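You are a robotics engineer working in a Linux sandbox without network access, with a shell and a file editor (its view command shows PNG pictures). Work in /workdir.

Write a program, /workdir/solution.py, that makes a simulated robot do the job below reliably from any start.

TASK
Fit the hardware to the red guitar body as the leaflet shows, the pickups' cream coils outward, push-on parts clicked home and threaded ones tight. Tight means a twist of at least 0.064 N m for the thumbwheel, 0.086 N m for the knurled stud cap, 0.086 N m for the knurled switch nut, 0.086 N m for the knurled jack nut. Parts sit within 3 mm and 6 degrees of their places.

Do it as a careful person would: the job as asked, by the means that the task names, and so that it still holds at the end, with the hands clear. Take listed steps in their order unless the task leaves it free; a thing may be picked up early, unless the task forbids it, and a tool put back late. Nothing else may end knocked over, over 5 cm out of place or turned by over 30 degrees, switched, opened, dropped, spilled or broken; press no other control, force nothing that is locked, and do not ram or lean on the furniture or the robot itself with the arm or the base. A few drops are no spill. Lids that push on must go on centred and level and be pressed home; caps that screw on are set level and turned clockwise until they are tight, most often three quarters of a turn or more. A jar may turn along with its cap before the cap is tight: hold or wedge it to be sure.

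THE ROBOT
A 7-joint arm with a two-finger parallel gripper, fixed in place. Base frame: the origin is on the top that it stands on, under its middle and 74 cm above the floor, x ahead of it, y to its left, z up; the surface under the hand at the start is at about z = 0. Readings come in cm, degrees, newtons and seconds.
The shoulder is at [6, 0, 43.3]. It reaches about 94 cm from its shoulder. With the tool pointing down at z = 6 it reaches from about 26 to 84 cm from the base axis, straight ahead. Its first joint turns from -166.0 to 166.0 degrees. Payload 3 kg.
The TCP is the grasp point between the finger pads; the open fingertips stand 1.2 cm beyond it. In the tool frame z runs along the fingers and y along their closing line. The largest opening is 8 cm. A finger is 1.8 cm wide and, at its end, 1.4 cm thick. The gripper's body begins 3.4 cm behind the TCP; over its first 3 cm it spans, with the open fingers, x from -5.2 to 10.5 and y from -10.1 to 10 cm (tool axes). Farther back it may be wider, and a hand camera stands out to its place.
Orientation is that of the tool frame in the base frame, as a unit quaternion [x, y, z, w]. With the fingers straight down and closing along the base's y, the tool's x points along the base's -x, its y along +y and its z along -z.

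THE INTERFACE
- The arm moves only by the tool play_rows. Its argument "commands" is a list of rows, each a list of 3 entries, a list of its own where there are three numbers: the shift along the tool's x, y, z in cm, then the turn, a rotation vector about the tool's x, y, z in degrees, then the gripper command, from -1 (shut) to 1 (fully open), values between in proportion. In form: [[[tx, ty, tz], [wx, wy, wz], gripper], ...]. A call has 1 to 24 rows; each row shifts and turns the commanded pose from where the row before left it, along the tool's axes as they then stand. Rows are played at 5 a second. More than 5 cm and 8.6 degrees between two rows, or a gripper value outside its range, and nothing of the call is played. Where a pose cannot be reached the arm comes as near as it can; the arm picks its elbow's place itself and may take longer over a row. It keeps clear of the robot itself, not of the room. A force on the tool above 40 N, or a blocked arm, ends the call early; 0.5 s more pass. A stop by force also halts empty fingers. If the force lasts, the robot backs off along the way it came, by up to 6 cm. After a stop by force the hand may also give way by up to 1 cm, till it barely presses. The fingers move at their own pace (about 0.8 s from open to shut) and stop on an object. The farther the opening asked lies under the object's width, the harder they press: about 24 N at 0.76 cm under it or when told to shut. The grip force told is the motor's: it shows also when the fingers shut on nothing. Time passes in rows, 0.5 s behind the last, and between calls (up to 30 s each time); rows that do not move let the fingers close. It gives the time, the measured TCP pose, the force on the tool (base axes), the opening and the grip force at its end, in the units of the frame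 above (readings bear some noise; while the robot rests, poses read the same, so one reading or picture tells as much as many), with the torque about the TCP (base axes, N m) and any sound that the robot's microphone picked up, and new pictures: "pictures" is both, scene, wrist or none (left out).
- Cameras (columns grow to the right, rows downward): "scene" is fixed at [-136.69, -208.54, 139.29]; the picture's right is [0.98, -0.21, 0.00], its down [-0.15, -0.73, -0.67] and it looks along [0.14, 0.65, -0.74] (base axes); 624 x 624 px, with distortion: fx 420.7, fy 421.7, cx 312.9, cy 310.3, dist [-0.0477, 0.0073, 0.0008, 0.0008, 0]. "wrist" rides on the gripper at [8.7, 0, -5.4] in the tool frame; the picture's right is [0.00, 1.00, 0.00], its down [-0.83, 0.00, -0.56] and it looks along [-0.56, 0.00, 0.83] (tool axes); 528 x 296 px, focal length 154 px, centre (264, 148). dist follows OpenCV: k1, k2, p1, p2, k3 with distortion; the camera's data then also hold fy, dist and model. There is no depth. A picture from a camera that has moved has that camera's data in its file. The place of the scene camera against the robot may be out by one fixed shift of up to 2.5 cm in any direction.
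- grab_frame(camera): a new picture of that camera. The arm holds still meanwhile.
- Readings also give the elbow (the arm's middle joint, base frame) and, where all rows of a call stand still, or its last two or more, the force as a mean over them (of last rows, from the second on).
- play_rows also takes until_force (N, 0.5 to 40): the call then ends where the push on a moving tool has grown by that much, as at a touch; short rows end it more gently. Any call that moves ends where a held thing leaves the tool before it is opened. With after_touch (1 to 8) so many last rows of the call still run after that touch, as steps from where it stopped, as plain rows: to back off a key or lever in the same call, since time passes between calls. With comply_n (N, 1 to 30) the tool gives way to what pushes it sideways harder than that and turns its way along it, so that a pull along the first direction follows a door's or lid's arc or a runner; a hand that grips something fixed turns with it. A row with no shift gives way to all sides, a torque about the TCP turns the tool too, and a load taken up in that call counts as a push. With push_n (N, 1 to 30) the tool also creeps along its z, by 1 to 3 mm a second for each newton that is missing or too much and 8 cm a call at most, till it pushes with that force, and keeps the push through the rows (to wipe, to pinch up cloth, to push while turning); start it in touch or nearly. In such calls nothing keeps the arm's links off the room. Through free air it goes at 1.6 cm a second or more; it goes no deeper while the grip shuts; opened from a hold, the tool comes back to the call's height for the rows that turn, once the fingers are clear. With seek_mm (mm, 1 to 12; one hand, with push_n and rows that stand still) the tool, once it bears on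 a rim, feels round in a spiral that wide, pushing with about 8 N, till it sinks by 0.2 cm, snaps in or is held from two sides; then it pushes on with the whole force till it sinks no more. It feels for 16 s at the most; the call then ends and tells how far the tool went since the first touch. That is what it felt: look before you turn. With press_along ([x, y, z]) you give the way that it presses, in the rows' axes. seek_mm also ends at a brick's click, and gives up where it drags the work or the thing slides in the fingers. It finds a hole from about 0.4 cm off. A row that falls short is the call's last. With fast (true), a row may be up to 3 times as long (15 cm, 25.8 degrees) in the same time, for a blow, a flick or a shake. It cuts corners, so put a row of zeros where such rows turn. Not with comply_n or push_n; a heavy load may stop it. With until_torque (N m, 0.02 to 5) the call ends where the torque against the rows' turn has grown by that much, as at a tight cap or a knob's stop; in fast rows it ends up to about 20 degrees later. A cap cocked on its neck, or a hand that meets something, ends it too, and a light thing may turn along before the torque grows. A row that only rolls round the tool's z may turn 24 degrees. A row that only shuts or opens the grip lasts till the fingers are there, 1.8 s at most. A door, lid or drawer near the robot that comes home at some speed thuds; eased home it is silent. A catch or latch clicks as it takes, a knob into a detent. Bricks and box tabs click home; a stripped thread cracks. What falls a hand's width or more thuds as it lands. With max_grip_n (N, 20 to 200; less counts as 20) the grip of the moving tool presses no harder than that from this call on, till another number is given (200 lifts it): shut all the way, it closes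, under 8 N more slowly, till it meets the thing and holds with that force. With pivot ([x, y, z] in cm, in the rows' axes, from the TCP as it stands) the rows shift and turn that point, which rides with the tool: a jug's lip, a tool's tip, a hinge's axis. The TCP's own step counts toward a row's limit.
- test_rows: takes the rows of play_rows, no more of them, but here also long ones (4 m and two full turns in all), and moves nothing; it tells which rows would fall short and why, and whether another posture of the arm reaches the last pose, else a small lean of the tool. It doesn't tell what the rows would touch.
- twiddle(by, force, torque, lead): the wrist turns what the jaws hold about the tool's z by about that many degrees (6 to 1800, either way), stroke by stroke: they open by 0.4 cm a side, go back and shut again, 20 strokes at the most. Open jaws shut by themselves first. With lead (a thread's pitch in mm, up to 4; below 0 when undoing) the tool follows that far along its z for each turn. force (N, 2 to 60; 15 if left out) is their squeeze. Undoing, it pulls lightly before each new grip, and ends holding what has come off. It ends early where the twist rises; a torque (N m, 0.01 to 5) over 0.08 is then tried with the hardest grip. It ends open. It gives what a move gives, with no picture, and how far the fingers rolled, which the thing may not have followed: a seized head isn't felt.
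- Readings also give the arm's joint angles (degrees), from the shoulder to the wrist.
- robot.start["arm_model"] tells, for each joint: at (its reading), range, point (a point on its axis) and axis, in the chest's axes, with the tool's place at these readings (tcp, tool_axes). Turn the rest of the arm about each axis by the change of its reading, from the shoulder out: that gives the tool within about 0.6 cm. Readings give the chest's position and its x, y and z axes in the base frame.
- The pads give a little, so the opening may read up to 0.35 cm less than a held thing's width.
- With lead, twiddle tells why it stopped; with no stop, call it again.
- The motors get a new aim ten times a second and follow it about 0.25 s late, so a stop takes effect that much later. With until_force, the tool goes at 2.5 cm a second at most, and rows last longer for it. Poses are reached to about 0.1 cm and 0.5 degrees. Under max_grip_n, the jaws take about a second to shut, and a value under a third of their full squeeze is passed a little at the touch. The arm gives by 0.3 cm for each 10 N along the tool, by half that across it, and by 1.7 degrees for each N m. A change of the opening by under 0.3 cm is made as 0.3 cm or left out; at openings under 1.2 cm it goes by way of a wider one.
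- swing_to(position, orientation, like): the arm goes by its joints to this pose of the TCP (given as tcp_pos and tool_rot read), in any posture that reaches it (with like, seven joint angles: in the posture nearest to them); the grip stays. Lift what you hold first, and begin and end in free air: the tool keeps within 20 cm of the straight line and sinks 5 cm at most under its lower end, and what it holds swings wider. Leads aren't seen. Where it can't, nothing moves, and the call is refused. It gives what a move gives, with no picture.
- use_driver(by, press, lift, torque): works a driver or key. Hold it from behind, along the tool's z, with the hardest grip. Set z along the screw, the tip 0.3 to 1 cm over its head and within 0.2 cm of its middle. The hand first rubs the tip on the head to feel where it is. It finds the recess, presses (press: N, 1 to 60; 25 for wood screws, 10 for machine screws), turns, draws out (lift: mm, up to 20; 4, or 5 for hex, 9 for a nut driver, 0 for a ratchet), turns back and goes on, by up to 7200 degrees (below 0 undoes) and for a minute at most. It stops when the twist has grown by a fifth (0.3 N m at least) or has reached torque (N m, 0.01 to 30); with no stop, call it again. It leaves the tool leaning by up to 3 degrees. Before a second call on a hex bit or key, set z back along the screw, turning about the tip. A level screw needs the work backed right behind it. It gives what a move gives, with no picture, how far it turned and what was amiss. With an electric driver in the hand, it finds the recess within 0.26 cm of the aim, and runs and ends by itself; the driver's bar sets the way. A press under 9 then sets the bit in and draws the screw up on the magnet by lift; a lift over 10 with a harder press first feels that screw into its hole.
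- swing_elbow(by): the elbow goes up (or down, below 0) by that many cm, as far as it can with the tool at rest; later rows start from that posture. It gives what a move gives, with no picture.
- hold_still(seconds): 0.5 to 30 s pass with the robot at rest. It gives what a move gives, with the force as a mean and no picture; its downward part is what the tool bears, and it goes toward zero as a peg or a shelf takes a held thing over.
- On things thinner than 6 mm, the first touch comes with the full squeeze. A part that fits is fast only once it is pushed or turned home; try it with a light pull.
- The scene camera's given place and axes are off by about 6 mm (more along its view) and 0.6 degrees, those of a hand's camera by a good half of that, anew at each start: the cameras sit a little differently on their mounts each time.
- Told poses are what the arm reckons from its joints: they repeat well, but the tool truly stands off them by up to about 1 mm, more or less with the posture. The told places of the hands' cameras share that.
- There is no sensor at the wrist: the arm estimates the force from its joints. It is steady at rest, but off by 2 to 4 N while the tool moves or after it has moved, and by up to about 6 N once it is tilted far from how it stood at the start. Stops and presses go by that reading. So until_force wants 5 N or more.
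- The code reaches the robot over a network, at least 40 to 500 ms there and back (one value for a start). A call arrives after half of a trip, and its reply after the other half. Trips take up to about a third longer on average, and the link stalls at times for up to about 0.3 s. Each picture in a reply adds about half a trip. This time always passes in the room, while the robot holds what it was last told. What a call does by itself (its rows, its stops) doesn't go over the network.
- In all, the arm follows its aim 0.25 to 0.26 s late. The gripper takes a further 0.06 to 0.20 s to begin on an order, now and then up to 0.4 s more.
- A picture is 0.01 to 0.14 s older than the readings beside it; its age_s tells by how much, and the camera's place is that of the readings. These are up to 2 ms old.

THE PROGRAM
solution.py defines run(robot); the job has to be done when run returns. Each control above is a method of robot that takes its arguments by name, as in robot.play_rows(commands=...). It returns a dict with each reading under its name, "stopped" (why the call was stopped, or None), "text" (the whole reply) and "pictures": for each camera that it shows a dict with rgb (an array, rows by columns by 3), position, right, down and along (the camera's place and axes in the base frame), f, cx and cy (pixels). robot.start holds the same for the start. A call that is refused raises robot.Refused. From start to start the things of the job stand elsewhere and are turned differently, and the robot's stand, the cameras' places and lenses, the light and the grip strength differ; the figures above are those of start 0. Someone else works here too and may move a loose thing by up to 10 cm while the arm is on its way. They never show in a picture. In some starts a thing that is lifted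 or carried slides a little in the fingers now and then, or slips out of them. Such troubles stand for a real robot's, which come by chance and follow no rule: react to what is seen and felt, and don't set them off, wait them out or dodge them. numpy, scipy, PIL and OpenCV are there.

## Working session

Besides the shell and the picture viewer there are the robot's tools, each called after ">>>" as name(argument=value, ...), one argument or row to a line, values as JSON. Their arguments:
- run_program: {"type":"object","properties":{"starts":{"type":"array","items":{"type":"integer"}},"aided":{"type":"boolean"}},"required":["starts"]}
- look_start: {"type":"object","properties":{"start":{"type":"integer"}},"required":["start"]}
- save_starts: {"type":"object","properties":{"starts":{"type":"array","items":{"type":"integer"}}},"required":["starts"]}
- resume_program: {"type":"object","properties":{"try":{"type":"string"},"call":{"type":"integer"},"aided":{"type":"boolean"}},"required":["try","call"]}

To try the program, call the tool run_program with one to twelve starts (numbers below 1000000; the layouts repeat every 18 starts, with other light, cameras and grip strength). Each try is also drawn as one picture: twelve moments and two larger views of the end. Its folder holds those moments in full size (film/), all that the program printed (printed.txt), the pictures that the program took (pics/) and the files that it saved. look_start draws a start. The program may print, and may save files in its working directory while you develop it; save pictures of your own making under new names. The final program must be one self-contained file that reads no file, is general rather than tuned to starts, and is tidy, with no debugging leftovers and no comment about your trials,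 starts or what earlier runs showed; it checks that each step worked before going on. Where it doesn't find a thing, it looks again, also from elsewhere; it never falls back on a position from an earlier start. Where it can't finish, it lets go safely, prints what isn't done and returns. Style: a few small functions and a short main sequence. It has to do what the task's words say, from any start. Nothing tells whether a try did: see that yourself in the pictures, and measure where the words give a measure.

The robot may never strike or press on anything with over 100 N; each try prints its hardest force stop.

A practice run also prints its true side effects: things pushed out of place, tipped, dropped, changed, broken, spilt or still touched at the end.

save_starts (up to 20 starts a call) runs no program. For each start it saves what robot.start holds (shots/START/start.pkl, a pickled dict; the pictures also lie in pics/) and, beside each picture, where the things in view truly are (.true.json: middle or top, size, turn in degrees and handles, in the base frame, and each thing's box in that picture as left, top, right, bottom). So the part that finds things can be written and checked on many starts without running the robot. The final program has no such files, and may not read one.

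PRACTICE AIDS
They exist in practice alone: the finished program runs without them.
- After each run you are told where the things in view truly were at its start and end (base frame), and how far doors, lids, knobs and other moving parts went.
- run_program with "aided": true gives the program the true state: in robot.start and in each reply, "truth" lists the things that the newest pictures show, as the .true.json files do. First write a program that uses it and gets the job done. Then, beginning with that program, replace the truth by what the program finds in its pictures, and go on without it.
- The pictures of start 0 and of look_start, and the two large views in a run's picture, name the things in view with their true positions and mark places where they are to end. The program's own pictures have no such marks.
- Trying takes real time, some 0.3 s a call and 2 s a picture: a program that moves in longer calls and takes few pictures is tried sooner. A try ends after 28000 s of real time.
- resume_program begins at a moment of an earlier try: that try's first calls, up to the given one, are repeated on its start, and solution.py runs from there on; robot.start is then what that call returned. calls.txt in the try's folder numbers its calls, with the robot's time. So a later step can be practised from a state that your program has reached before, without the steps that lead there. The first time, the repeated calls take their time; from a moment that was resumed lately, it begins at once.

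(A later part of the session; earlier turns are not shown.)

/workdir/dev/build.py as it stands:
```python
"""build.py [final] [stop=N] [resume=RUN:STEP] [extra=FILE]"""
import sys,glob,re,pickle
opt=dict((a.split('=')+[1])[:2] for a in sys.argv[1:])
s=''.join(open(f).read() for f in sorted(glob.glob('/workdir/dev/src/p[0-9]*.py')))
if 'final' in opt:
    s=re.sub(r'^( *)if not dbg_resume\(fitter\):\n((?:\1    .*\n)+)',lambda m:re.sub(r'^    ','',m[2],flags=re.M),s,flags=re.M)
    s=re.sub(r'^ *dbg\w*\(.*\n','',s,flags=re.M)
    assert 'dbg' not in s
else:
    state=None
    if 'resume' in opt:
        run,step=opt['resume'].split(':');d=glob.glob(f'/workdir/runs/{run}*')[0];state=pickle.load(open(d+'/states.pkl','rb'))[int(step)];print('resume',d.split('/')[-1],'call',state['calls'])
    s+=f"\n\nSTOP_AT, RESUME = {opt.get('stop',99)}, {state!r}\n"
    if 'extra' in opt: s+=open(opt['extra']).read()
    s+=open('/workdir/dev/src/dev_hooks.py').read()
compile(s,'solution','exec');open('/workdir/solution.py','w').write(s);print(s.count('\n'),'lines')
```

```bash
cd /workdir; ls; cat dev/S.py dev/ed.py dev/util.py
```

```text
dev
pics
runs
shots
solution.py
start0
from util import *
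import time
for f in sorted(glob.glob('/workdir/dev/src/p[0-9]*.py')): exec(compile(open(f).read(),f,'exec'))
def dbg(*a): pass
def off(*a): return ''
where=off
TRUTH=json.load(open('/workdir/dev/truth.json'))
NAMES={'thumbwheel':WHEEL,'tailpiece':TAILPIECE,'knurled stud cap':CAP,'saddle bridge':BRIDGE,'pickup':PICKUP,'pickup ring':RING,'switch disc':DISC,'knurled switch nut':SWITCH_NUT,'switch tip':TIP,'jack plate':JACK_PLATE,'knurled jack nut':JACK_NUT,'control plate':CONTROL_PLATE,'tone knob':CREAM_KNOB,'volume knob':BLACK_KNOB,'guitar body':BODY,'parts board':BOARD,'leaflet':LEAFLET}
def tpose(t):
    k=NAMES[t['name']]
    if k is TIP: return at(*t['centre'][:2],round(t['centre'][2]-.5,1),t['yaw']+90)
    if k is LEAFLET: return at(*t['centre'][:2],0,t['yaw'])@at(0,-9.65)
    return at(*t['centre'][:2],t['foot_top_z'][0],t['yaw'])
def mkview(l):
    T=np.eye(4);T[:3,:3]=l['R'];T[:3,3]=l['tcp'];return View(l['pic'],T,l.get('width',8))
def err(k,a,b):
    d=inv(b)@a;return np.r_[a[:2,3]-b[:2,3],0 if k.period==15 else wrap(heading(d[:2,0]),k.period)]
BYNAME={k.name:k for k in NAMES.values()}
def scene(s):
    d=pickle.load(open('/workdir/dev/scenes.pkl','rb'))[s];sc=Scene()
    sc.table=Thing(Kind('table',[Block(*d['table'][0])]),d['table'][1]);sc.body=Thing(BODY,d['body']);sc.leaflet=Thing(LEAFLET,d['leaflet'])
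    sc.boards=[Thing(BOARD,p) for p in d['boards']];sc.loose=[Thing(BYNAME[n],p) for n,p in d['loose']];return sc
def crop(l,P,half=30,z=4):
    v=mkview(l);v.mount=l['mount'] if l.get('mount') is not None else np.zeros(6);u=v.pixels(np.array(P,float))
    M=np.float32([[z,0,half*z-u[0]*z],[0,z,half*z-u[1]*z]]);return cv2.warpAffine(l['pic']['rgb'],M,(2*half*z,2*half*z),flags=cv2.INTER_CUBIC)
def runs(pat): return sorted(os.path.basename(d) for d in glob.glob(f'/workdir/runs/{pat}*'))
def load(run): return pickle.load(open((glob.glob(f'/workdir/runs/{run}/log.pkl') or glob.glob(f'/workdir/runs/{run}*/log.pkl'))[0],'rb'))
def states(run): return pickle.load(open(f'/workdir/runs/{run}/states.pkl','rb'))
def sub(f,*pairs):
    p=f'/workdir/dev/src/{f}.py' if not f.endswith('.py') else f; s=open(p).read()
    for a,b in zip(pairs[::2],pairs[1::2]):
        assert s.count(a)==1,(s.count(a),a); s=s.replace(a,b)
    open(p,'w').write(s)
def cut(f,a,b,new):
    p=f'/workdir/dev/src/{f}.py'; s=open(p).read(); i=s.index(a); j=s.index(b,i) if b else len(s)
    open(p,'w').write(s[:i]+new+s[j:])
import os; os.environ["OPENBLAS_NUM_THREADS"]="1"
import pickle,numpy as np,cv2,glob,json
from scipy.spatial.transform import Rotation as Rot
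from scipy.optimize import least_squares
np.set_printoptions(precision=2, suppress=True, linewidth=200)
def survey(s): return pickle.load(open(glob.glob(f'/workdir/runs/00[67]_start{s}/log.pkl')[0],'rb'))
def load(run): return pickle.load(open(glob.glob(f'/workdir/runs/{run}*/log.pkl')[0],'rb'))
class Cam:
    def __init__(s,pic,e=np.zeros(6)):
        A=np.c_[pic['right'],pic['down'],pic['along']]
        U,_,V=np.linalg.svd(A);A=U@V
        s.c=pic['position']+A@e[:3]; s.A=A@Rot.from_rotvec(np.radians(e[3:6])).as_matrix()
        s.f=pic['f']*(1+(e[6] if len(e)>6 else 0)); s.o=np.array([pic['cx'],pic['cy']])-.5; s.rgb=pic['rgb']
    def px(s,P):
        Q=(np.asarray(P)-s.c)@s.A
        return Q[...,:2]/Q[...,2:]*s.f+s.o
    def ray(s,uv):
        uv=np.asarray(uv,float)
        d=np.concatenate([(uv-s.o)/s.f,np.ones(uv.shape[:-1]+(1,))],-1)@s.A.T
        return d/np.linalg.norm(d,axis=-1,keepdims=True)
    def at(s,uv,z):
        d=s.ray(uv); return s.c+d*((z-s.c[2])/d[...,2:])
    def ortho(s,c,yaw,hx,hy,z,res):
        u,v=np.meshgrid(np.arange(-hx,hx,res),-np.arange(-hy,hy,res))
        cs,sn=np.cos(np.radians(yaw)),np.sin(np.radians(yaw))
        P=np.stack([c[0]+cs*u-sn*v,c[1]+sn*u+cs*v,0*u+z],-1)
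        m=s.px(P).astype('f4'); m[(P-s.c)@s.A[:,2]<.1]=-10
        return cv2.remap(s.rgb,m[...,0],m[...,1],cv2.INTER_CUBIC)
def tri(cams,uvs):
    M=np.zeros((3,3));b=np.zeros(3)
    for c,uv in zip(cams,uvs):
        d=c.ray(uv);Q=np.eye(3)-np.outer(d,d);M+=Q;b+=Q@c.c
    return np.linalg.solve(M,b)
def save(name,im): cv2.imwrite('/workdir/pics/'+name+'.png',np.ascontiguousarray(im[:,:,::-1]))
def grid(ims,n):
    ims=list(ims)
    while len(ims)%n: ims.append(np.zeros_like(ims[0]))
    return np.vstack([np.hstack(ims[i:i+n]) for i in range(0,len(ims),n)])
def siftcal(L,nf=6):
    sift=cv2.SIFT_create(contrastThreshold=.02)
    F=[]
    for l in L:
        g=cv2.cvtColor(l['pic']['rgb'],cv2.COLOR_RGB2GRAY);m=np.full(g.shape,255,'u1');m[185:,70:460]=0;m[255:]=0
        k,d=sift.detectAndCompute(g,m);F.append((np.array([x.pt for x in k])-.25,d))
    M=[]
    for i in range(len(L)):
        for j in range(i):
            if F[i][1] is None or F[j][1] is None or len(F[j][1])<2: continue
            mm=[(a.queryIdx,a.trainIdx) for a,b in cv2.BFMatcher().knnMatch(F[i][1],F[j][1],2) if a.distance<.75*b.distance]
            if len(mm)>2 and np.linalg.norm(L[i]['pic']['position']-L[j]['pic']['position'])>3:
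                mm=np.array(mm);M.append((i,j,F[i][0][mm[:,0]],F[j][0][mm[:,1]]))
    def res(e):
        C=[Cam(l['pic'],e) for l in L];out=[]
        for i,j,a,b in M:
            r1,r2=C[i].ray(a),C[j].ray(b);t=C[j].c-C[i].c
            n1=np.cross(t,r1);n2=np.cross(t,r2)
            out.append((n1*r2).sum(1)/np.sqrt((n1**2).sum(1)+(n2**2).sum(1))*154)
        return np.concatenate(out)
    e=np.zeros(nf)
    for sc in (2,2,1,1,.5,.5,.3,.3,.3,.3):
        f=res(e);J=np.stack([(res(e+1e-4*d)-f)/1e-4 for d in np.eye(nf)],1);w=1/(1+(f/sc)**2)**2
        e=e-np.linalg.solve(J.T@(J*w[:,None])+.5*np.eye(nf),J.T@(w*f)+.5*e)
    g=abs(f)<1
    return e,g.sum(),f[g].std()
```

```bash
cd /workdir/dev; python build.py; cat show.sh
```

```text
1414 lines
#!/bin/bash
# show.sh RUN : dbg + crops
cd /workdir; d=$(ls -d runs/$1* | head -1); grep -v '^swing\|^hop\|^lifted' $d/dbg.txt | sed 's/stopped in row/row/; s/the force on the tool changed by as much as was.*/F/; s/ cmd \[[^]]*\]//'; cd dev; python -c "
from util import *
L=load('$1')
save('a',grid([cv2.resize(l['pic']['rgb'][100:270,144:384],None,fx=1.6,fy=1.6,interpolation=cv2.INTER_CUBIC) for l in L[-16:]],4))"
```

>>> run_program(
  starts=[14,0,3,9,16,7],
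  aided=true,
)

```text
start 14: the program ran to its end; ended at 2145 s after 939 calls; force stops 2, the hardest at 40 N; side effects: none; picture: runs/028_start14/film.png
truly, at the start (base frame, cm): guitar body middle [39.1, -5.6, 3.2], turned -133.0 degrees; pickup middle [6.1, -18.3, 1.2], turned 144.0 degrees; pickup middle [-10.9, -16.3, 1.2], turned -44.0 degrees; tailpiece middle [59.6, 27.0, 0.7], turned 169.0 degrees; saddle bridge middle [40.3, 27.9, 0.7], turned -15.0 degrees; control plate middle [70.0, 8.5, 1.8], turned -135.0 degrees; switch disc middle [68.2, 15.2, 1.8], turned -135.0 degrees; jack plate middle [62.6, 9.5, 1.8], turned -135.0 degrees; pickup ring middle [21.1, -32.7, 2.1], turned -47.0 degrees; pickup ring middle [25.1, -37.0, 2.1], turned -47.0 degrees; knurled stud cap middle [49.5, 28.7, 0.6], turned -33.0 degrees; knurled stud cap middle [43.7, 37.3, 0.6], turned 21.0 degrees; knurled jack nut middle [58.3, 13.1, 2.0], turned -135.0 degrees; parts board middle [66.1, 12.4, 1.1], turned -135.0 degrees
truly, at the end (base frame, cm): guitar body middle [39.0, -5.6, 3.2], turned -133.0 degrees; pickup middle [40.1, -4.4, 4.1], turned 47.0 degrees; pickup middle [33.2, -11.9, 4.1], turned -134.0 degrees; tailpiece middle [46.3, 2.1, 5.3], turned -44.0 degrees; saddle bridge middle [43.2, -1.3, 5.8], turned 137.0 degrees; control plate middle [37.3, 8.2, 4.3], turned -125.0 degrees; switch disc middle [36.0, -23.3, 4.3], turned 177.0 degrees; pickup ring middle [33.1, -11.9, 4.6], turned 46.0 degrees; pickup ring middle [40.1, -4.4, 4.6], turned 47.0 degrees; knurled stud cap middle [43.3, 4.9, 6.0], turned -77.0 degrees; thumbwheel middle [40.5, 1.3, 4.9], turned 156.0 degrees; volume knob middle [33.8, 3.3, 5.3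], turned 139.0 degrees; tone knob middle [36.1, 6.6, 5.3], turned 172.0 degrees; volume knob middle [38.4, 9.8, 5.3], turned -129.0 degrees; tone knob middle [40.7, 13.1, 5.3], turned -34.0 degrees; knurled switch nut middle [36.0, -23.4, 4.7], turned -31.0 degrees
All the hardware is fitted.

start 0: the program ran to its end; ended at 1901 s after 893 calls; force stops 0; side effects: none; picture: runs/028_start0/film.png
truly, at the start (base frame, cm): guitar body middle [32.0, 33.2, 3.2], turned -95.0 degrees; pickup middle [28.3, -2.9, 1.2], turned -110.0 degrees; pickup middle [29.5, -12.9, 1.2], turned -145.0 degrees; control plate middle [48.4, 67.4, 1.8], turned -83.0 degrees; jack plate middle [43.0, 62.2, 1.8], turned -83.0 degrees; pickup ring middle [49.9, -1.0, 2.1], turned 6.0 degrees; pickup ring middle [55.7, -0.3, 2.1], turned 6.0 degrees; knurled switch nut middle [43.7, 2.4, 2.0], turned -84.0 degrees; switch tip middle [43.1, 0.3, 1.3], turned -149.0 degrees; leaflet middle [61.4, 31.0, 13.3], turned -90.0 degrees; parts board middle [50.3, -0.9, 1.1], turned -84.0 degrees
truly, at the end (base frame, cm): guitar body middle [31.5, 32.8, 3.2], turned -94.0 degrees; pickup middle [30.9, 24.3, 4.1], turned -95.0 degrees; pickup middle [31.7, 34.5, 4.1], turned 86.0 degrees; tailpiece middle [32.3, 43.4, 5.3], turned -4.0 degrees; saddle bridge middle [32.0, 38.9, 5.8], turned -4.0 degrees; control plate middle [48.4, 67.4, 1.8], turned -83.0 degrees; switch disc middle [40.4, 17.1, 4.3], turned -23.0 degrees; pickup ring middle [30.9, 24.3, 4.6], turned 85.0 degrees; pickup ring middle [31.6, 34.4, 4.6], turned 86.0 degrees; thumbwheel middle [35.6, 38.5, 4.9], turned -87.0 degrees; knurled stud cap middle [36.4, 43.1, 6.0], turned -83.0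 degrees; volume knob middle [22.9, 8.5, 0.7], turned -77.0 degrees; tone knob middle [19.8, 2.5, 0.7], turned -55.0 degrees; knurled switch nut middle [40.4, 17.1, 4.7], turned -83.0 degrees; switch tip middle [40.4, 17.1, 6.5], turned -21.0 degrees; leaflet middle [61.4, 31.0, 13.3], turned -90.0 degrees
Trying again: the fingers closed on 0.0 cm instead of 3.8 cm.
Trying again: the switch tip does not click home.
Trying again: the switch tip is not in sight.
Trying again: the switch tip is not where it was.
Stopped: the switch tip is not where it was. Not fitted: switch tip, jack plate, jack nut, control plate, cream knob, black knob, cream knob, black knob.

start 3: the program ran to its end; ended at 1086 s after 398 calls; force stops 0; side effects: none; picture: runs/028_start3/film.png
truly, at the start (base frame, cm): guitar body middle [29.8, -0.1, 3.2], turned -93.0 degrees; pickup middle [-1.7, -28.6, 1.2], turned 41.0 degrees; pickup middle [23.5, -36.2, 1.2], turned 91.0 degrees; control plate middle [50.5, 37.0, 1.8], turned -91.0 degrees; switch disc middle [44.6, 40.7, 1.8], turned -91.0 degrees; jack plate middle [44.4, 32.7, 1.8], turned -91.0 degrees; pickup ring middle [37.6, -33.5, 2.1], turned 0.0 degrees; pickup ring middle [43.5, -33.5, 2.1], turned 0.0 degrees; thumbwheel middle [39.1, 42.3, 1.9], turned -91.0 degrees; thumbwheel middle [39.0, 37.3, 1.9], turned -91.0 degrees; knurled jack nut middle [38.9, 32.3, 2.0], turned -91.0 degrees; leaflet middle [59.3, -9.5, 13.3], turned -88.0 degrees; parts board middle [38.0, -33.5, 1.1], turned -90.0 degrees
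truly, at the end (base frame, cm): guitar body middle [27.8, 3.2, 3.2], turned -106.0 degrees; pickup middle [-1.7, -28.6, 1.2], turned 41.0 degrees; pickup middle [23.5, -36.2, 1.2], turned 91.0 degrees; tailpiece middle [30.7, 13.3, 5.3], turned 164.0 degrees; saddle bridge middle [29.4, 8.9, 5.8], turned -16.0 degrees; control plate middle [50.5, 37.0, 1.8], turned -91.0 degrees; switch disc middle [44.6, 40.7, 1.8], turned -91.0 degrees; jack plate middle [44.4, 32.7, 1.8], turned -91.0 degrees; pickup ring middle [37.6, -33.5, 2.1], turned 0.0 degrees; pickup ring middle [43.5, -33.5, 2.1], turned 0.0 degrees; thumbwheel middle [33.0, 7.9, 4.9], turned -28.0 degrees; knurled stud cap middle [26.8, 14.5, 6.0], turned 41.0 degrees; knurled stud cap middle [34.7, 12.2, 6.0], turned -56.0 degrees; volume knob middle [23.1, -29.6, 0.7], turned -30.0 degrees; volume knob middle [23.9, -43.0, 0.7], turned 25.0 degrees; knurled switch nut middle [31.8, -29.5, 2.0], turned -90.0 degrees
Stopped: the guitar body is not where it was. Not fitted: pickup, pickup, pickup ring, pickup ring, switch disc, switch nut, switch tip, jack plate, jack nut, control plate, cream knob, black knob, cream knob, black knob.

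start 9: the program ran to its end; ended at 1216 s after 512 calls; force stops 2, the hardest at 40 N; side effects: none; picture: runs/028_start9/film.png
truly, at the start (base frame, cm): guitar body middle [31.0, 18.4, 3.2], turned -92.0 degrees; pickup middle [17.2, -10.8, 1.2], turned -95.0 degrees; pickup middle [23.5, -18.3, 1.2], turned -87.0 degrees; tailpiece middle [17.6, 49.0, 0.7], turned 18.0 degrees; saddle bridge middle [8.9, 61.8, 0.7], turned 75.0 degrees; control plate middle [44.2, 57.1, 1.8], turned -64.0 degrees; switch disc middle [37.3, 57.5, 1.8], turned -64.0 degrees; jack plate middle [40.8, 50.4, 1.8], turned -64.0 degrees; pickup ring middle [37.2, -21.1, 2.1], turned 1.0 degrees; pickup ring middle [43.1, -21.1, 2.1], turned 1.0 degrees; knurled stud cap middle [6.9, 54.5, 0.6], turned 66.0 degrees; knurled stud cap middle [14.3, 66.5, 0.6], turned -154.0 degrees; tone knob middle [26.7, -8.3, 0.7], turned -114.0 degrees; knurled switch nut middle [31.4, -17.2, 2.0], turned -89.0 degrees; parts board middle [39.3, 54.6, 1.1], turned -64.0 degrees
truly, at the end (base frame, cm): guitar body middle [30.3, 18.9, 3.2], turned -92.0 degrees; pickup middle [17.2, -10.8, 1.2], turned -95.0 degrees; pickup middle [23.5, -18.3, 1.2], turned -87.0 degrees; tailpiece middle [30.7, 29.5, 5.3], turned -3.0 degrees; saddle bridge middle [8.9, 61.8, 0.7], turned 75.0 degrees; control plate middle [44.2, 57.1, 1.8], turned -64.0 degrees; pickup ring middle [37.2, -21.1, 2.1], turned 1.0 degrees; pickup ring middle [43.1, -21.1, 2.1], turned 1.0 degrees; thumbwheel middle [34.3, 24.8, 4.9], turned -95.0 degrees; thumbwheel middle [26.9, 25.1, 4.9], turned 14.0 degrees; knurled stud cap middle [26.7, 29.7, 6.2], turned -170.0 degrees; tone knob middle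 [26.7, -8.3, 0.7], turned -114.0 degrees; knurled switch nut middle [31.4, -17.2, 2.0], turned -89.0 degrees; knurled jack nut middle [36.1, 47.5, 2.0], turned -63.0 degrees; leaflet middle [60.4, 10.5, 13.3], turned -89.0 degrees; parts board middle [39.3, 54.6, 1.1], turned -63.0 degrees
Trying again: the guitar body is not where it was.
Trying again: the arm has no clear way.
Trying again: the arm has no clear way.
Stopped: the stud cap is not where it was. Not fitted: stud cap, bridge, pickup, pickup, pickup ring, pickup ring, switch disc, switch nut, switch tip, jack plate, jack nut, control plate, cream knob, black knob, cream knob, black knob.

start 16: the program ran to its end; ended at 749 s after 275 calls; force stops 0; side effects: none; picture: runs/028_start16/film.png
truly, at the start (base frame, cm): guitar body middle [31.0, -9.0, 3.2], turned -90.0 degrees; pickup middle [15.7, -37.4, 1.2], turned -97.0 degrees; pickup middle [24.7, -61.7, 1.2], turned -9.0 degrees; control plate middle [44.5, 24.2, 1.8], turned -94.0 degrees; switch disc middle [38.7, 28.2, 1.8], turned -94.0 degrees; jack plate middle [38.1, 20.2, 1.8], turned -94.0 degrees; pickup ring middle [41.9, -42.5, 2.1], turned 13.0 degrees; pickup ring middle [47.6, -41.2, 2.1], turned 13.0 degrees; knurled switch nut middle [35.3, -39.9, 2.0], turned -77.0 degrees; leaflet middle [60.3, -1.5, 13.3], turned -88.0 degrees; parts board middle [39.0, 24.6, 1.1], turned -94.0 degrees
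truly, at the end (base frame, cm): guitar body middle [30.6, -8.9, 3.2], turned -88.0 degrees; pickup middle [15.7, -37.4, 1.2], turned -97.0 degrees; pickup middle [24.7, -61.7, 1.2], turned -9.0 degrees; tailpiece middle [30.1, 1.7, 5.3], turned 2.0 degrees; control plate middle [44.4, 24.2, 1.8], turned -94.0 degrees; jack plate middle [38.1, 20.2, 1.8], turned -94.0 degrees; pickup ring middle [41.9, -42.5, 2.1], turned 13.0 degrees; pickup ring middle [47.6, -41.2, 2.1], turned 13.0 degrees; thumbwheel middle [34.1, -2.8, 4.9], turned 124.0 degrees; thumbwheel middle [26.7, -3.1, 4.9], turned 48.0 degrees; knurled stud cap middle [34.3, 1.8, 6.2], turned 22.0 degrees; volume knob middle [27.8, -43.5, 0.7], turned -9.0 degrees; parts board middle [38.9, 24.6, 1.1], turned -94.0 degrees; leaflet middle [60.3, -1.5, 13.3], turned -88.0 degrees
Trying again: the guitar body is not where it was.
Stopped: the robot refused a move (1.0025 is not a number from -1 to 1). Not fitted: stud cap, stud cap, bridge, pickup, pickup, pickup ring, pickup ring, switch disc, switch nut, switch tip, jack plate, jack nut, control plate, cream knob, black knob, cream knob, black knob.
~~~~~~~~~^^^^^^^^^^^^^^^^^^^^^^^^^^^^^^^^^^^^^^^^^^^^^^^^^^^^^^^^^^^^^^^^^^^^^^^^^^^^^^^
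  File "solution.py", line 1059, in travel
    arm.follow(leave)
    ~~~~~~~~~~^^^^^^^
  File "solution.py", line 768, in follow
    self.move(pose)
    ~~~~~~~~~^^^^^^
  File "solution.py", line 758, in move
    self.call("play_rows", commands=rows[first:first + 24])
    ~~~~~~~~~^^^^^^^^^^^^^^^^^^^^^^^^^^^^^^^^^^^^^^^^^^^^^^
  File "solution.py", line 727, in call
    raise Trouble(f"the robot refused a move ({refusal})")
<run_path>.Trouble: the robot refused a move (1.0025 is not a number from -1 to 1)

start 7: the program ran to its end; ended at 1328 s after 518 calls; force stops 0; side effects: none; picture: runs/028_start7/film.png
truly, at the start (base frame, cm): guitar body middle [37.7, -7.5, 3.2], turned -135.0 degrees; pickup middle [7.2, -46.9, 1.2], turned -155.0 degrees; pickup middle [-1.0, -24.0, 1.2], turned -127.0 degrees; tailpiece middle [49.9, 26.0, 0.7], turned 128.0 degrees; saddle bridge middle [63.5, 27.3, 0.7], turned -22.0 degrees; control plate middle [76.1, 1.4, 1.8], turned -157.0 degrees; switch disc middle [77.0, 8.3, 1.8], turned -157.0 degrees; jack plate middle [69.7, 5.2, 1.8], turned -157.0 degrees; pickup ring middle [24.5, -45.2, 2.1], turned -40.0 degrees; pickup ring middle [29.0, -49.0, 2.1], turned -40.0 degrees; knurled stud cap middle [66.0, 19.7, 0.6], turned 123.0 degrees; knurled stud cap middle [40.3, 28.2, 0.6], turned 109.0 degrees; volume knob middle [4.3, -16.5, 0.7], turned -172.0 degrees; tone knob middle [-9.8, -22.4, 0.7], turned -145.0 degrees; tone knob middle [1.7, -40.7, 0.7], turned -176.0 degrees
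truly, at the end (base frame, cm): guitar body middle [38.2, -6.6, 3.2], turned -135.0 degrees; pickup middle [7.2, -46.9, 1.2], turned -155.0 degrees; pickup middle [-1.0, -24.0, 1.2], turned -127.0 degrees; tailpiece middle [45.7, 0.9, 5.3], turned -45.0 degrees; saddle bridge middle [63.5, 27.3, 0.7], turned -22.0 degrees; pickup ring middle [24.5, -45.2, 2.1], turned -40.0 degrees; pickup ring middle [29.0, -49.0, 2.1], turned -40.0 degrees; thumbwheel middle [39.8, 0.2, 4.9], turned -61.0 degrees; knurled stud cap middle [48.6, -2.1, 6.0], turned 93.0 degrees; thumbwheel middle [45.0, -5.1, 4.9], turned 142.0 degrees; knurled stud cap middle [42.8, 3.7, 6.1], turned -33.0 degrees; volume knob middle [4.3, -16.5, 0.7], turned -172.0 degrees; tone knob middle [-9.8, -22.4, 0.7], turned -145.0 degrees; volume knob middle [6.3, -30.9, 0.7], turned -84.0 degrees; tone knob middle [1.7, -40.7, 0.7], turned -176.0 degrees; knurled switch nut middle [22.6, -38.4, 2.0], turned -130.0 degrees
Trying again: the guitar body is not where it was.
Trying again: the stud cap is out of reach.
Trying again: the stud cap is not in sight.
Stopped: the stud cap is out of reach. Not fitted: stud cap, bridge, pickup, pickup, pickup ring, pickup ring, switch disc, switch nut, switch tip, jack plate, jack nut, control plate, cream knob, black knob, cream knob, black knob.
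```

```bash
cd /workdir/runs; grep -v '^  \.\|^found\|  cand' 028_start14/dbg.txt | sed 's/ spread \[[^]]*\]//' | cut -c1-190 | grep -v '^twist\|^plan' | head -220
```

```text
survey [ 0.02 -0.14  0.11 -0.38  0.06  0.03] 17 20 body [39.16 -5.59] -133.1 boards [array([ 21.35, -32.99]), array([66.14, 12.25])]
calibrate [ 0.07 -0.09  0.09 -0.36  0.05  0.02] [39.18 -5.55 -0.  ] [   0.05    0.03 -133.07] 0.76 [0.03 0.01 0.05 0.04 0.03 0.39 0.06 0.03 0.04 0.04 0.22 0.32]
==== step 0 thumbwheel call 71 real 93
again thumbwheel 1.58 moved [-0.07  0.07] | off [-0.01 -0.03] foot 0.00 yaw 0.0 tilt 0
hover like 0.72 support 0.65 [ 0.02 -0.01]
held [-0.02 -0.01 -0.01] [0.   1.59 0.  ] support 0.63 | off [-0.04 -0.08] foot 0.06 yaw -0.0 tilt 0
body [-0.01 -0.01] 0.01 [-0.02  0.05 -0.  ] support 0.81
touch thumbwheel True False [-0.04  0.04  0.05]
pressed False [-0.04  0.04  0.05]
body [-0.    0.05] 0.0 [-0.03  0.05  0.06] support 0.77
body [ 0.01 -0.07] 0.01 [-0.02  0.02 -0.03] support 0.73
turns thumbwheel 6.01 True
seated thumbwheel [-0.02 -0.02  0.03] 0.0 support 0.49 like 0.55 | off [ 0.01 -0.1 ] foot 0.00 yaw -0.0 tilt 0
==== step 1 thumbwheel call 128 real 271
again thumbwheel 1.67 moved [-0.01  0.14] | off [-0.05 -0.06] foot 0.00 yaw 0.0 tilt 0
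hover like 0.75 support 0.67 [-0.02 -0.01]
held [-0.06 -0.02 -0.01] [0.   0.48 0.  ] support 0.54 | off [-0.03 -0.  ] foot 0.04 yaw 0.0 tilt 1
body [ 0.   -0.01] 0.01 [-0.01  0.07  0.06] support 0.81
touch thumbwheel True False [-0.03  0.02  0.09]
pressed False [-0.03  0.02  0.08]
body [-0.01  0.03] 0.04 [-0.05  0.   -0.02] support 0.81
turns thumbwheel 6.01 True
seated thumbwheel [0.   0.01 0.04] -0.0 support 0.55 like 0.56 | off [ 0.   -0.03] foot 0.00 yaw -0.0 tilt 0
==== step 2 tailpiece call 189 real 445
again tailpiece 1.39 moved [-0.03  0.13] | off [ 0.03 -0.07] foot 0.00 yaw -0.1 tilt 0
hover like 0.57 support 0.47 [-0.04 -0.01]
held [ 0.08 -0.02  0.03] [-0.    0.23 -0.09] support 0.51 | off [ 0.08 -0.04] foot -0.03 yaw 0.2 tilt 0
body [ 0. -0.] -0.01 [-0.05  0.03 -0.09] support 0.81
touch tailpiece True False [0.04 0.01 0.01]
pressed False [0.04 0.01 0.  ]
seated tailpiece [ 0.03  0.08 -0.23] -0.7 support 0.44 like 0.52 | off [-0.05  0.  ] foot 0.00 yaw -0.1 tilt 0
==== step 3 stud cap call 218 real 477
again stud cap 1.55 moved [0.03 0.13] | off [-0.01  0.03] foot 0.00 yaw -0.0 tilt 0
hover like 0.72 support 0.56 [ 0.01 -0.02]
held [-0.03 -0.   -0.01] [-0.    1.24  0.  ] support 0.62 | off [ 0.04 -0.04] foot 0.01 yaw -0.0 tilt 0
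body [-0.02  0.02] 0.02 [-0.03  0.02 -0.  ] support 0.76
touch stud cap True False [0.03 0.02 0.07]
pressed False [0.03 0.02 0.07]
body [ 0.02 -0.01] -0.01 [-0.04  0.03  0.05] support 0.84
turns stud cap 3.0 True
seated stud cap [-0.06 -0.01  0.01] 0.0 support 0.58 like 0.59 | off [0.04 0.01] foot 0.00 yaw -0.0 tilt 0
==== step 4 stud cap call 264 real 614
again stud cap 1.56 moved [0.09 0.13] | off [0.05 0.03] foot 0.00 yaw 0.0 tilt 0
hover like 0.72 support 0.66 [ 0.02 -0.03]
held [ 0.04 -0.01  0.01] [-0.    1.41 -0.  ] support 0.63 | off [-0.04 -0.02] foot 0.01 yaw 0.0 tilt 0
body [ 0.02 -0.03] 0.02 [-0.07 -0.02  0.  ] support 0.79
touch stud cap True False [-0.08  0.02  0.04]
pressed False [-0.08  0.02  0.03]
body [-0.07  0.04] 0.01 [0.01 0.03 0.09] support 0.78
body [0.02 0.03] -0.0 [ 0.    0.03 -0.03] support 0.83
turns stud cap 3.01 True
seated stud cap [-0.02  0.04  0.  ] -0.0 support 0.53 like 0.6 | off [0.02 0.04] foot 0.00 yaw 0.0 tilt 0
==== step 5 bridge call 316 real 764
again bridge 1.61 moved [-0.06  0.1 ] | off [0.11 0.  ] foot 0.00 yaw -0.3 tilt 0
hover like 0.61 support 0.79 [-0.02 -0.01]
held [-0.06 -0.03 -0.03] [ 0.   -0.11  0.09] support 0.65 | off [-0.05  0.03] foot 0.03 yaw -0.4 tilt 1
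body [-0.01 -0.03] 0.02 [0.01 0.08 0.02] support 0.82
touch bridge True False [-0.01 -0.01 -0.02]
pressed False [-0.   -0.01 -0.02]
seated bridge [0.01 0.03 0.09] 0.1 support 0.74 like 0.48 | off [-0.03 -0.05] foot 0.00 yaw 0.0 tilt 0
==== step 6 pickup call 342 real 794
again pickup 1.55 moved [0.12 0.16] | off [0.08 0.06] foot 0.00 yaw 0.1 tilt 0
hover like 0.36 support 0.68 [0.02 0.04]
again pickup 1.64 moved [ 0.   -0.03] | off [ 0.03 -0.01] foot 0.00 yaw -0.0 tilt 0
hover like 0.69 support 0.56 [-0.01  0.  ]
held [-0.04  0.02  0.01] [-0.   -1.99 -0.3 ] support 0.53 | off [-0.02  0.01] foot 0.02 yaw 0.2 tilt 0
body [ 0.04 -0.  ] 0.01 [0.01 0.   0.  ] support 0.69
touch pickup True False [-0.02  0.01  0.08]
pressed False [-0.11  0.01  0.06]
seated pickup [ 0.    0.11 -0.01] -0.1 support 0.82 like 0.67 | off [ 0.12 -0.06] foot 0.00 yaw 0.0 tilt 0
==== step 7 pickup call 393 real 857
again pickup 1.55 moved [0.05 0.05] | off [ 0.01 -0.05] foot 0.00 yaw -0.5 tilt 0
hover like 0.61 support 0.65 [-0.02 -0.  ]
again pickup 1.69 moved [0.03 0.  ] | off [0.02 0.04] foot 0.00 yaw -0.0 tilt 0
hover like 0.66 support 0.67 [-0.03 -0.05]
held [0.04 0.02 0.02] [-0.    0.61  0.11] support 0.66 | off [-0.07  0.  ] foot 0.07 yaw -0.3 tilt 0
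body [-0.   -0.01] 0.02 [-0.01 -0.05 -0.1 ] support 0.69
touch pickup True False [ 0.04 -0.04 -0.01]
pressed False [ 0.05 -0.04 -0.02]
seated pickup [-0.02  0.01 -0.07] -0.3 support 0.73 like 0.47 | off [-0.05 -0.05] foot 0.00 yaw -0.1 tilt 0
==== step 8 pickup ring call 444 real 903
again pickup ring 1.5 moved [ 0.06 -0.04] | off [ 0.02 -0.04] foot 0.00 yaw -0.4 tilt 0
hover like 0.62 support 0.46 [0.01 0.01]
held [-0.01 -0.   -0.04] [-0.   -0.63  0.32] support 0.64 | off [-0.02 -0.02] foot 0.04 yaw -0.4 tilt 0
body [-0.02  0.05] 0.02 [-0.02  0.02  0.08] support 0.81
touch pickup ring False True [-0.05  0.02 -0.03]
click touch [0.02 0.02 0.13]
click True [0.03 0.01 0.  ]
seated pickup ring [0.11 0.06 0.05] 0.7 support 0.56 like 0.56 | off [ 0.01 -0.03] foot 0.00 yaw -1.0 tilt 0
==== step 9 pickup ring call 481 real 939
again pickup ring 1.47 moved [0.03 0.07] | off [-0.01 -0.03] foot 0.00 yaw -0.1 tilt 0
hover like 0.55 support 0.49 [-0.01  0.03]
held [-0.01  0.01 -0.03] [-0.   -0.99  0.16] support 0.62 | off [-0.01 -0.02] foot 0.03 yaw -0.1 tilt 0
body [0.03 0.01] 0.03 [ 0.02  0.   -0.04] support 0.61
touch pickup ring False True [ 0.03 -0.03 -0.02]
click touch [0.05 0.02 0.14]
click True [0.06 0.03 0.04]
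seated pickup ring [0.09 0.02 0.11] -0.2 support 0.58 like 0.55 | off [0.07 0.01] foot 0.00 yaw 1.0 tilt 0
==== step 10 switch disc call 516 real 974
again switch disc 1.87 moved [-0.03  0.12] | off [ 0.03 -0.08] foot 0.00 yaw 0.0 tilt 0
hover like 0.78 support 0.69 [-0.02 -0.05]
held [ 0.03 -0.02  0.01] [-0.    0.07  0.  ] support 0.37 | off [-0.09  0.02] foot 0.05 yaw -0.0 tilt 1
body [-0.   -0.01] 0.04 [-0.08 -0.07  0.43] support 0.45
touch switch disc True True [ 0.1  -0.02  0.49]
sought [-0.08 -0.05 -0.06]
seated switch disc [0.06 0.   0.  ] 0.0 support 0.68 like 0.71 | off [-0.03  0.03] foot 0.00 yaw -0.0 tilt 0
==== step 11 switch nut call 545 real 1020
again switch nut 1.66 moved [0.05 0.1 ] | off [ 0.01 -0.  ] foot 0.00 yaw 0.0 tilt 0
hover like 0.69 support 0.67 [-0.03 -0.02]
held [-0.03  0.01 -0.  ] [-0.   -0.27  0.  ] support 0.62 | off [0.03 0.01] foot 0.03 yaw 0.0 tilt 1
body [0.03 0.04] 0.03 [-0.08 -0.06  0.14] support 0.39
touch switch nut True False [ 0.01 -0.06 -0.03]
pressed False [ 0.01 -0.06 -0.03]
body [-0.05 -0.04] 0.02 [-0.01  0.01 -0.59] support 0.54
body [ 0.01 -0.02] -0.02 [-0.06 -0.02  0.03] support 0.52
turns switch nut 6.07 True
seated switch nut [ 0.06 -0.09  0.03] -0.0 support 0.48 like 0.54 | off [-0.04  0.01] foot 0.00 yaw 0.0 tilt 0
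==== step 12 switch tip call 609 real 1332
again switch tip 1.16 moved [-0.1  -0.14] | off [-0.04 -0.04] foot 0.30 yaw 170.4 tilt 85
hover like 0.48 support 0.55 [0.07 0.04]
again switch tip 1.59 moved [-0.13 -0.06] | off [-0.06 -0.04] foot 0.10 yaw -1.3 tilt 85
hover like 0.78 support 0.6 [0.03 0.03]
held [-0.08 -0.   -0.01] [ 0.   -0.29  0.  ] support 0.57 | off [0.01 0.04] foot 0.81 yaw -4.4 tilt 1
body [-0.03  0.05] 0.0 [ 0.04 -0.05 -0.25] support 0.55
touch switch tip True False [ 0.06 -0.03  0.28]
sought [-0.24  0.04 -0.21]
pressed False [-0.19  0.02 -0.47]
click touch [0.04 0.01 0.19]
click True [ 0.16 -0.03 -0.1 ]
seated switch tip [-0.01 -0.13 -0.06] 0.0 support 0.51 like 0.38 | off [ 0.14 -0.03] foot 0.86 yaw 141.7 tilt 1
==== step 13 jack plate call 673 real 1432
again jack plate 1.82 moved [-0.07  0.07] | off [-0.01 -0.03] foot 0.00 yaw 0.2 tilt 0
hover like 0.85 support 0.53 [0.   0.01]
held [-0.06 -0.01 -0.01] [-0.    0.14 -0.24] support 0.57 | off [ 0.04 -0.02] foot -0.00 yaw 0.3 tilt 1
body [-0.11 -0.11] 0.0 [ 0.01 -0.   -0.66] support 0.77
touch jack plate False True [ 0.    0.07 -0.04]
seated jack plate [-0.06 -0.05 -0.08] 0.1 support 0.71 like 0.86 | off [ 0.07 -0.11] foot 0.00 yaw 0.1 tilt 0
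==== step 14 jack nut call 699 real 1455
again jack nut 1.4 moved [0.03 0.  ] | off [-0.01 -0.1 ] foot 0.00 yaw 0.0 tilt 0
hover like 0.63 support 0.59 [0.03 0.01]
held [-0.03 -0.02  0.  ] [0.   1.49 0.  ] support 0.45 | off [-0.   -0.01] foot -0.06 yaw -0.0 tilt 0
body [-0.02  0.  ] -0.01 [0.01 0.   0.07] support 0.77
touch jack nut True False [ 0.03 -0.   -0.07]
pressed False [ 0.03 -0.   -0.07]
body [ 0.03 -0.02] -0.01 [ 0.01 -0.    0.16] support 0.76
turns jack nut 6.07 True
seated jack nut [ 0.02 -0.03  0.06] 0.0 support 0.45 like 0.64 | off [-0.01 -0.03] foot 0.00 yaw -0.0 tilt 0
==== step 15 control plate call 757 real 1711
again control plate 1.76 moved [-0.04  0.01] | off [ 0.02 -0.09] foot 0.00 yaw -0.1 tilt 0
hover like 0.68 support 0.78 [0.03 0.02]
held [-0.04 -0.04  0.03] [ 0.   -0.23  0.01] support 0.77 | off [-0.01  0.01] foot 0.10 yaw 0.2 tilt 1
body [ 0.02 -0.01] 0.02 [0.02 0.01 0.07] support 0.75
touch control plate False True [-0.02 -0.09 -0.08]
seated control plate [0.05 0.07 0.07] 0.2 support 0.62 like 0.54 | off [-0.01  0.05] foot 0.00 yaw -0.6 tilt 0
==== step 16 cream knob call 785 real 1737
again cream knob 1.7 moved [ 0.08 -0.04] | off [ 0.04 -0.04] foot 0.00 yaw 0.0 tilt 0
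hover like 0.7 support 0.71 [ 0.04 -0.01]
held [-0.05 -0.04 -0.01] [0.   0.43 0.  ] support 0.53 | off [0.07 0.03] foot -0.02 yaw 0.0 tilt 0
body [-0.03  0.  ] -0.0 [ 0.   -0.    0.08] support 0.8
touch cream knob True False [ 0.07 -0.   -0.01]
pressed False [ 0.09  0.02 -0.65]
click touch [-0.02 -0.06  0.15]
click True [-0.03 -0.09  0.03]
seated cream knob [-0.05  0.02 -0.05] -0.0 support 0.62 like 0.72 | off [-0.04  0.02] foot 0.00 yaw 0.0 tilt 0
==== step 17 black knob call 824 real 1777
again black knob 1.31 moved [-0.05  0.08] | off [ 0.01 -0.02] foot 0.00 yaw -0.0 tilt 0
hover like 0.46 support 0.5 [-0.04  0.  ]
held [-0.14 -0.01 -0.03] [0.   0.78 0.  ] support 0.57 | off [-0.02  0.07] foot 0.01 yaw -0.0 tilt 1
body [-0.01  0.04] 0.01 [0.01 0.   0.03] support 0.82
touch black knob False False [-0.    0.01 -0.51]
held [ 0.03 -0.01 -0.  ] [-0.   -0.29 -0.  ] support 0.57 | off [-0.    0.02] foot 0.07 yaw -0.0 tilt 1
body [ 0.02 -0.01] 0.0 [ 0.01 -0.   -0.05] support 0.81
touch black knob False False [ 0.   -0.02 -0.5 ]
held [ 0.01 -0.03  0.  ] [-0.    0.08 -0.  ] support 0.54 | off [-0.02  0.02] foot 0.07 yaw -0.0 tilt 1
body [0.02 0.  ] -0.0 [ 0.01 -0.    0.02] support 0.81
touch black knob True False [ 0.03  0.02 -0.29]
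pressed True [ 0.   -0.01 -0.75]
seated black knob [ 0.03  0.02 -0.04] 0.0 support 0.49 like 0.59 | off [0.06 0.1 ] foot 0.00 yaw -0.0 tilt 0
==== step 18 cream knob call 864 real 1820
again cream knob 1.74 moved [ 0.11 -0.07] | off [ 0.07 -0.07] foot 0.00 yaw -0.0 tilt 0
hover like 0.71 support 0.7 [-0.02 -0.01]
held [ 0.07 -0.02  0.  ] [-0.    0.27 -0.  ] support 0.61 | off [0.01 0.05] foot 0.06 yaw -0.0 tilt 1
body [-0.06 -0.05] 0.02 [-0.    0.01  0.03] support 0.81
touch cream knob True False [ 0.01  0.02 -0.05]
pressed True [ 0.    0.04 -0.76]
seated cream knob [ 0.    0.04 -0.  ] -0.0 support 0.62 like 0.7 | off [-0.02 -0.  ] foot 0.00 yaw -0.0 tilt 0
==== step 19 black knob call 896 real 1854
again black knob 1.34 moved [0.06 0.08] | off [ 0.02 -0.02] foot 0.00 yaw -0.0 tilt 0
hover like 0.55 support 0.5 [-0.02 -0.01]
held [-0.09 -0.01 -0.03] [-0.    0.18  0.  ] support 0.63 | off [-0.09 -0.12] foot 0.02 yaw -0.0 tilt 0
body [-0.04 -0.02] 0.02 [ 0.01 -0.02  0.06] support 0.5
touch black knob True False [-0.05  0.03 -0.01]
pressed False [-0.05 -0.02 -0.67]
click touch [0.04 0.03 0.16]
click True [0.05 0.03 0.02]
seated black knob [ 0.01  0.03 -0.03] -0.0 support 0.53 like 0.55 | off [-0.08  0.02] foot 0.00 yaw -0.0 tilt 0
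end
real 1904 cpu 70
```

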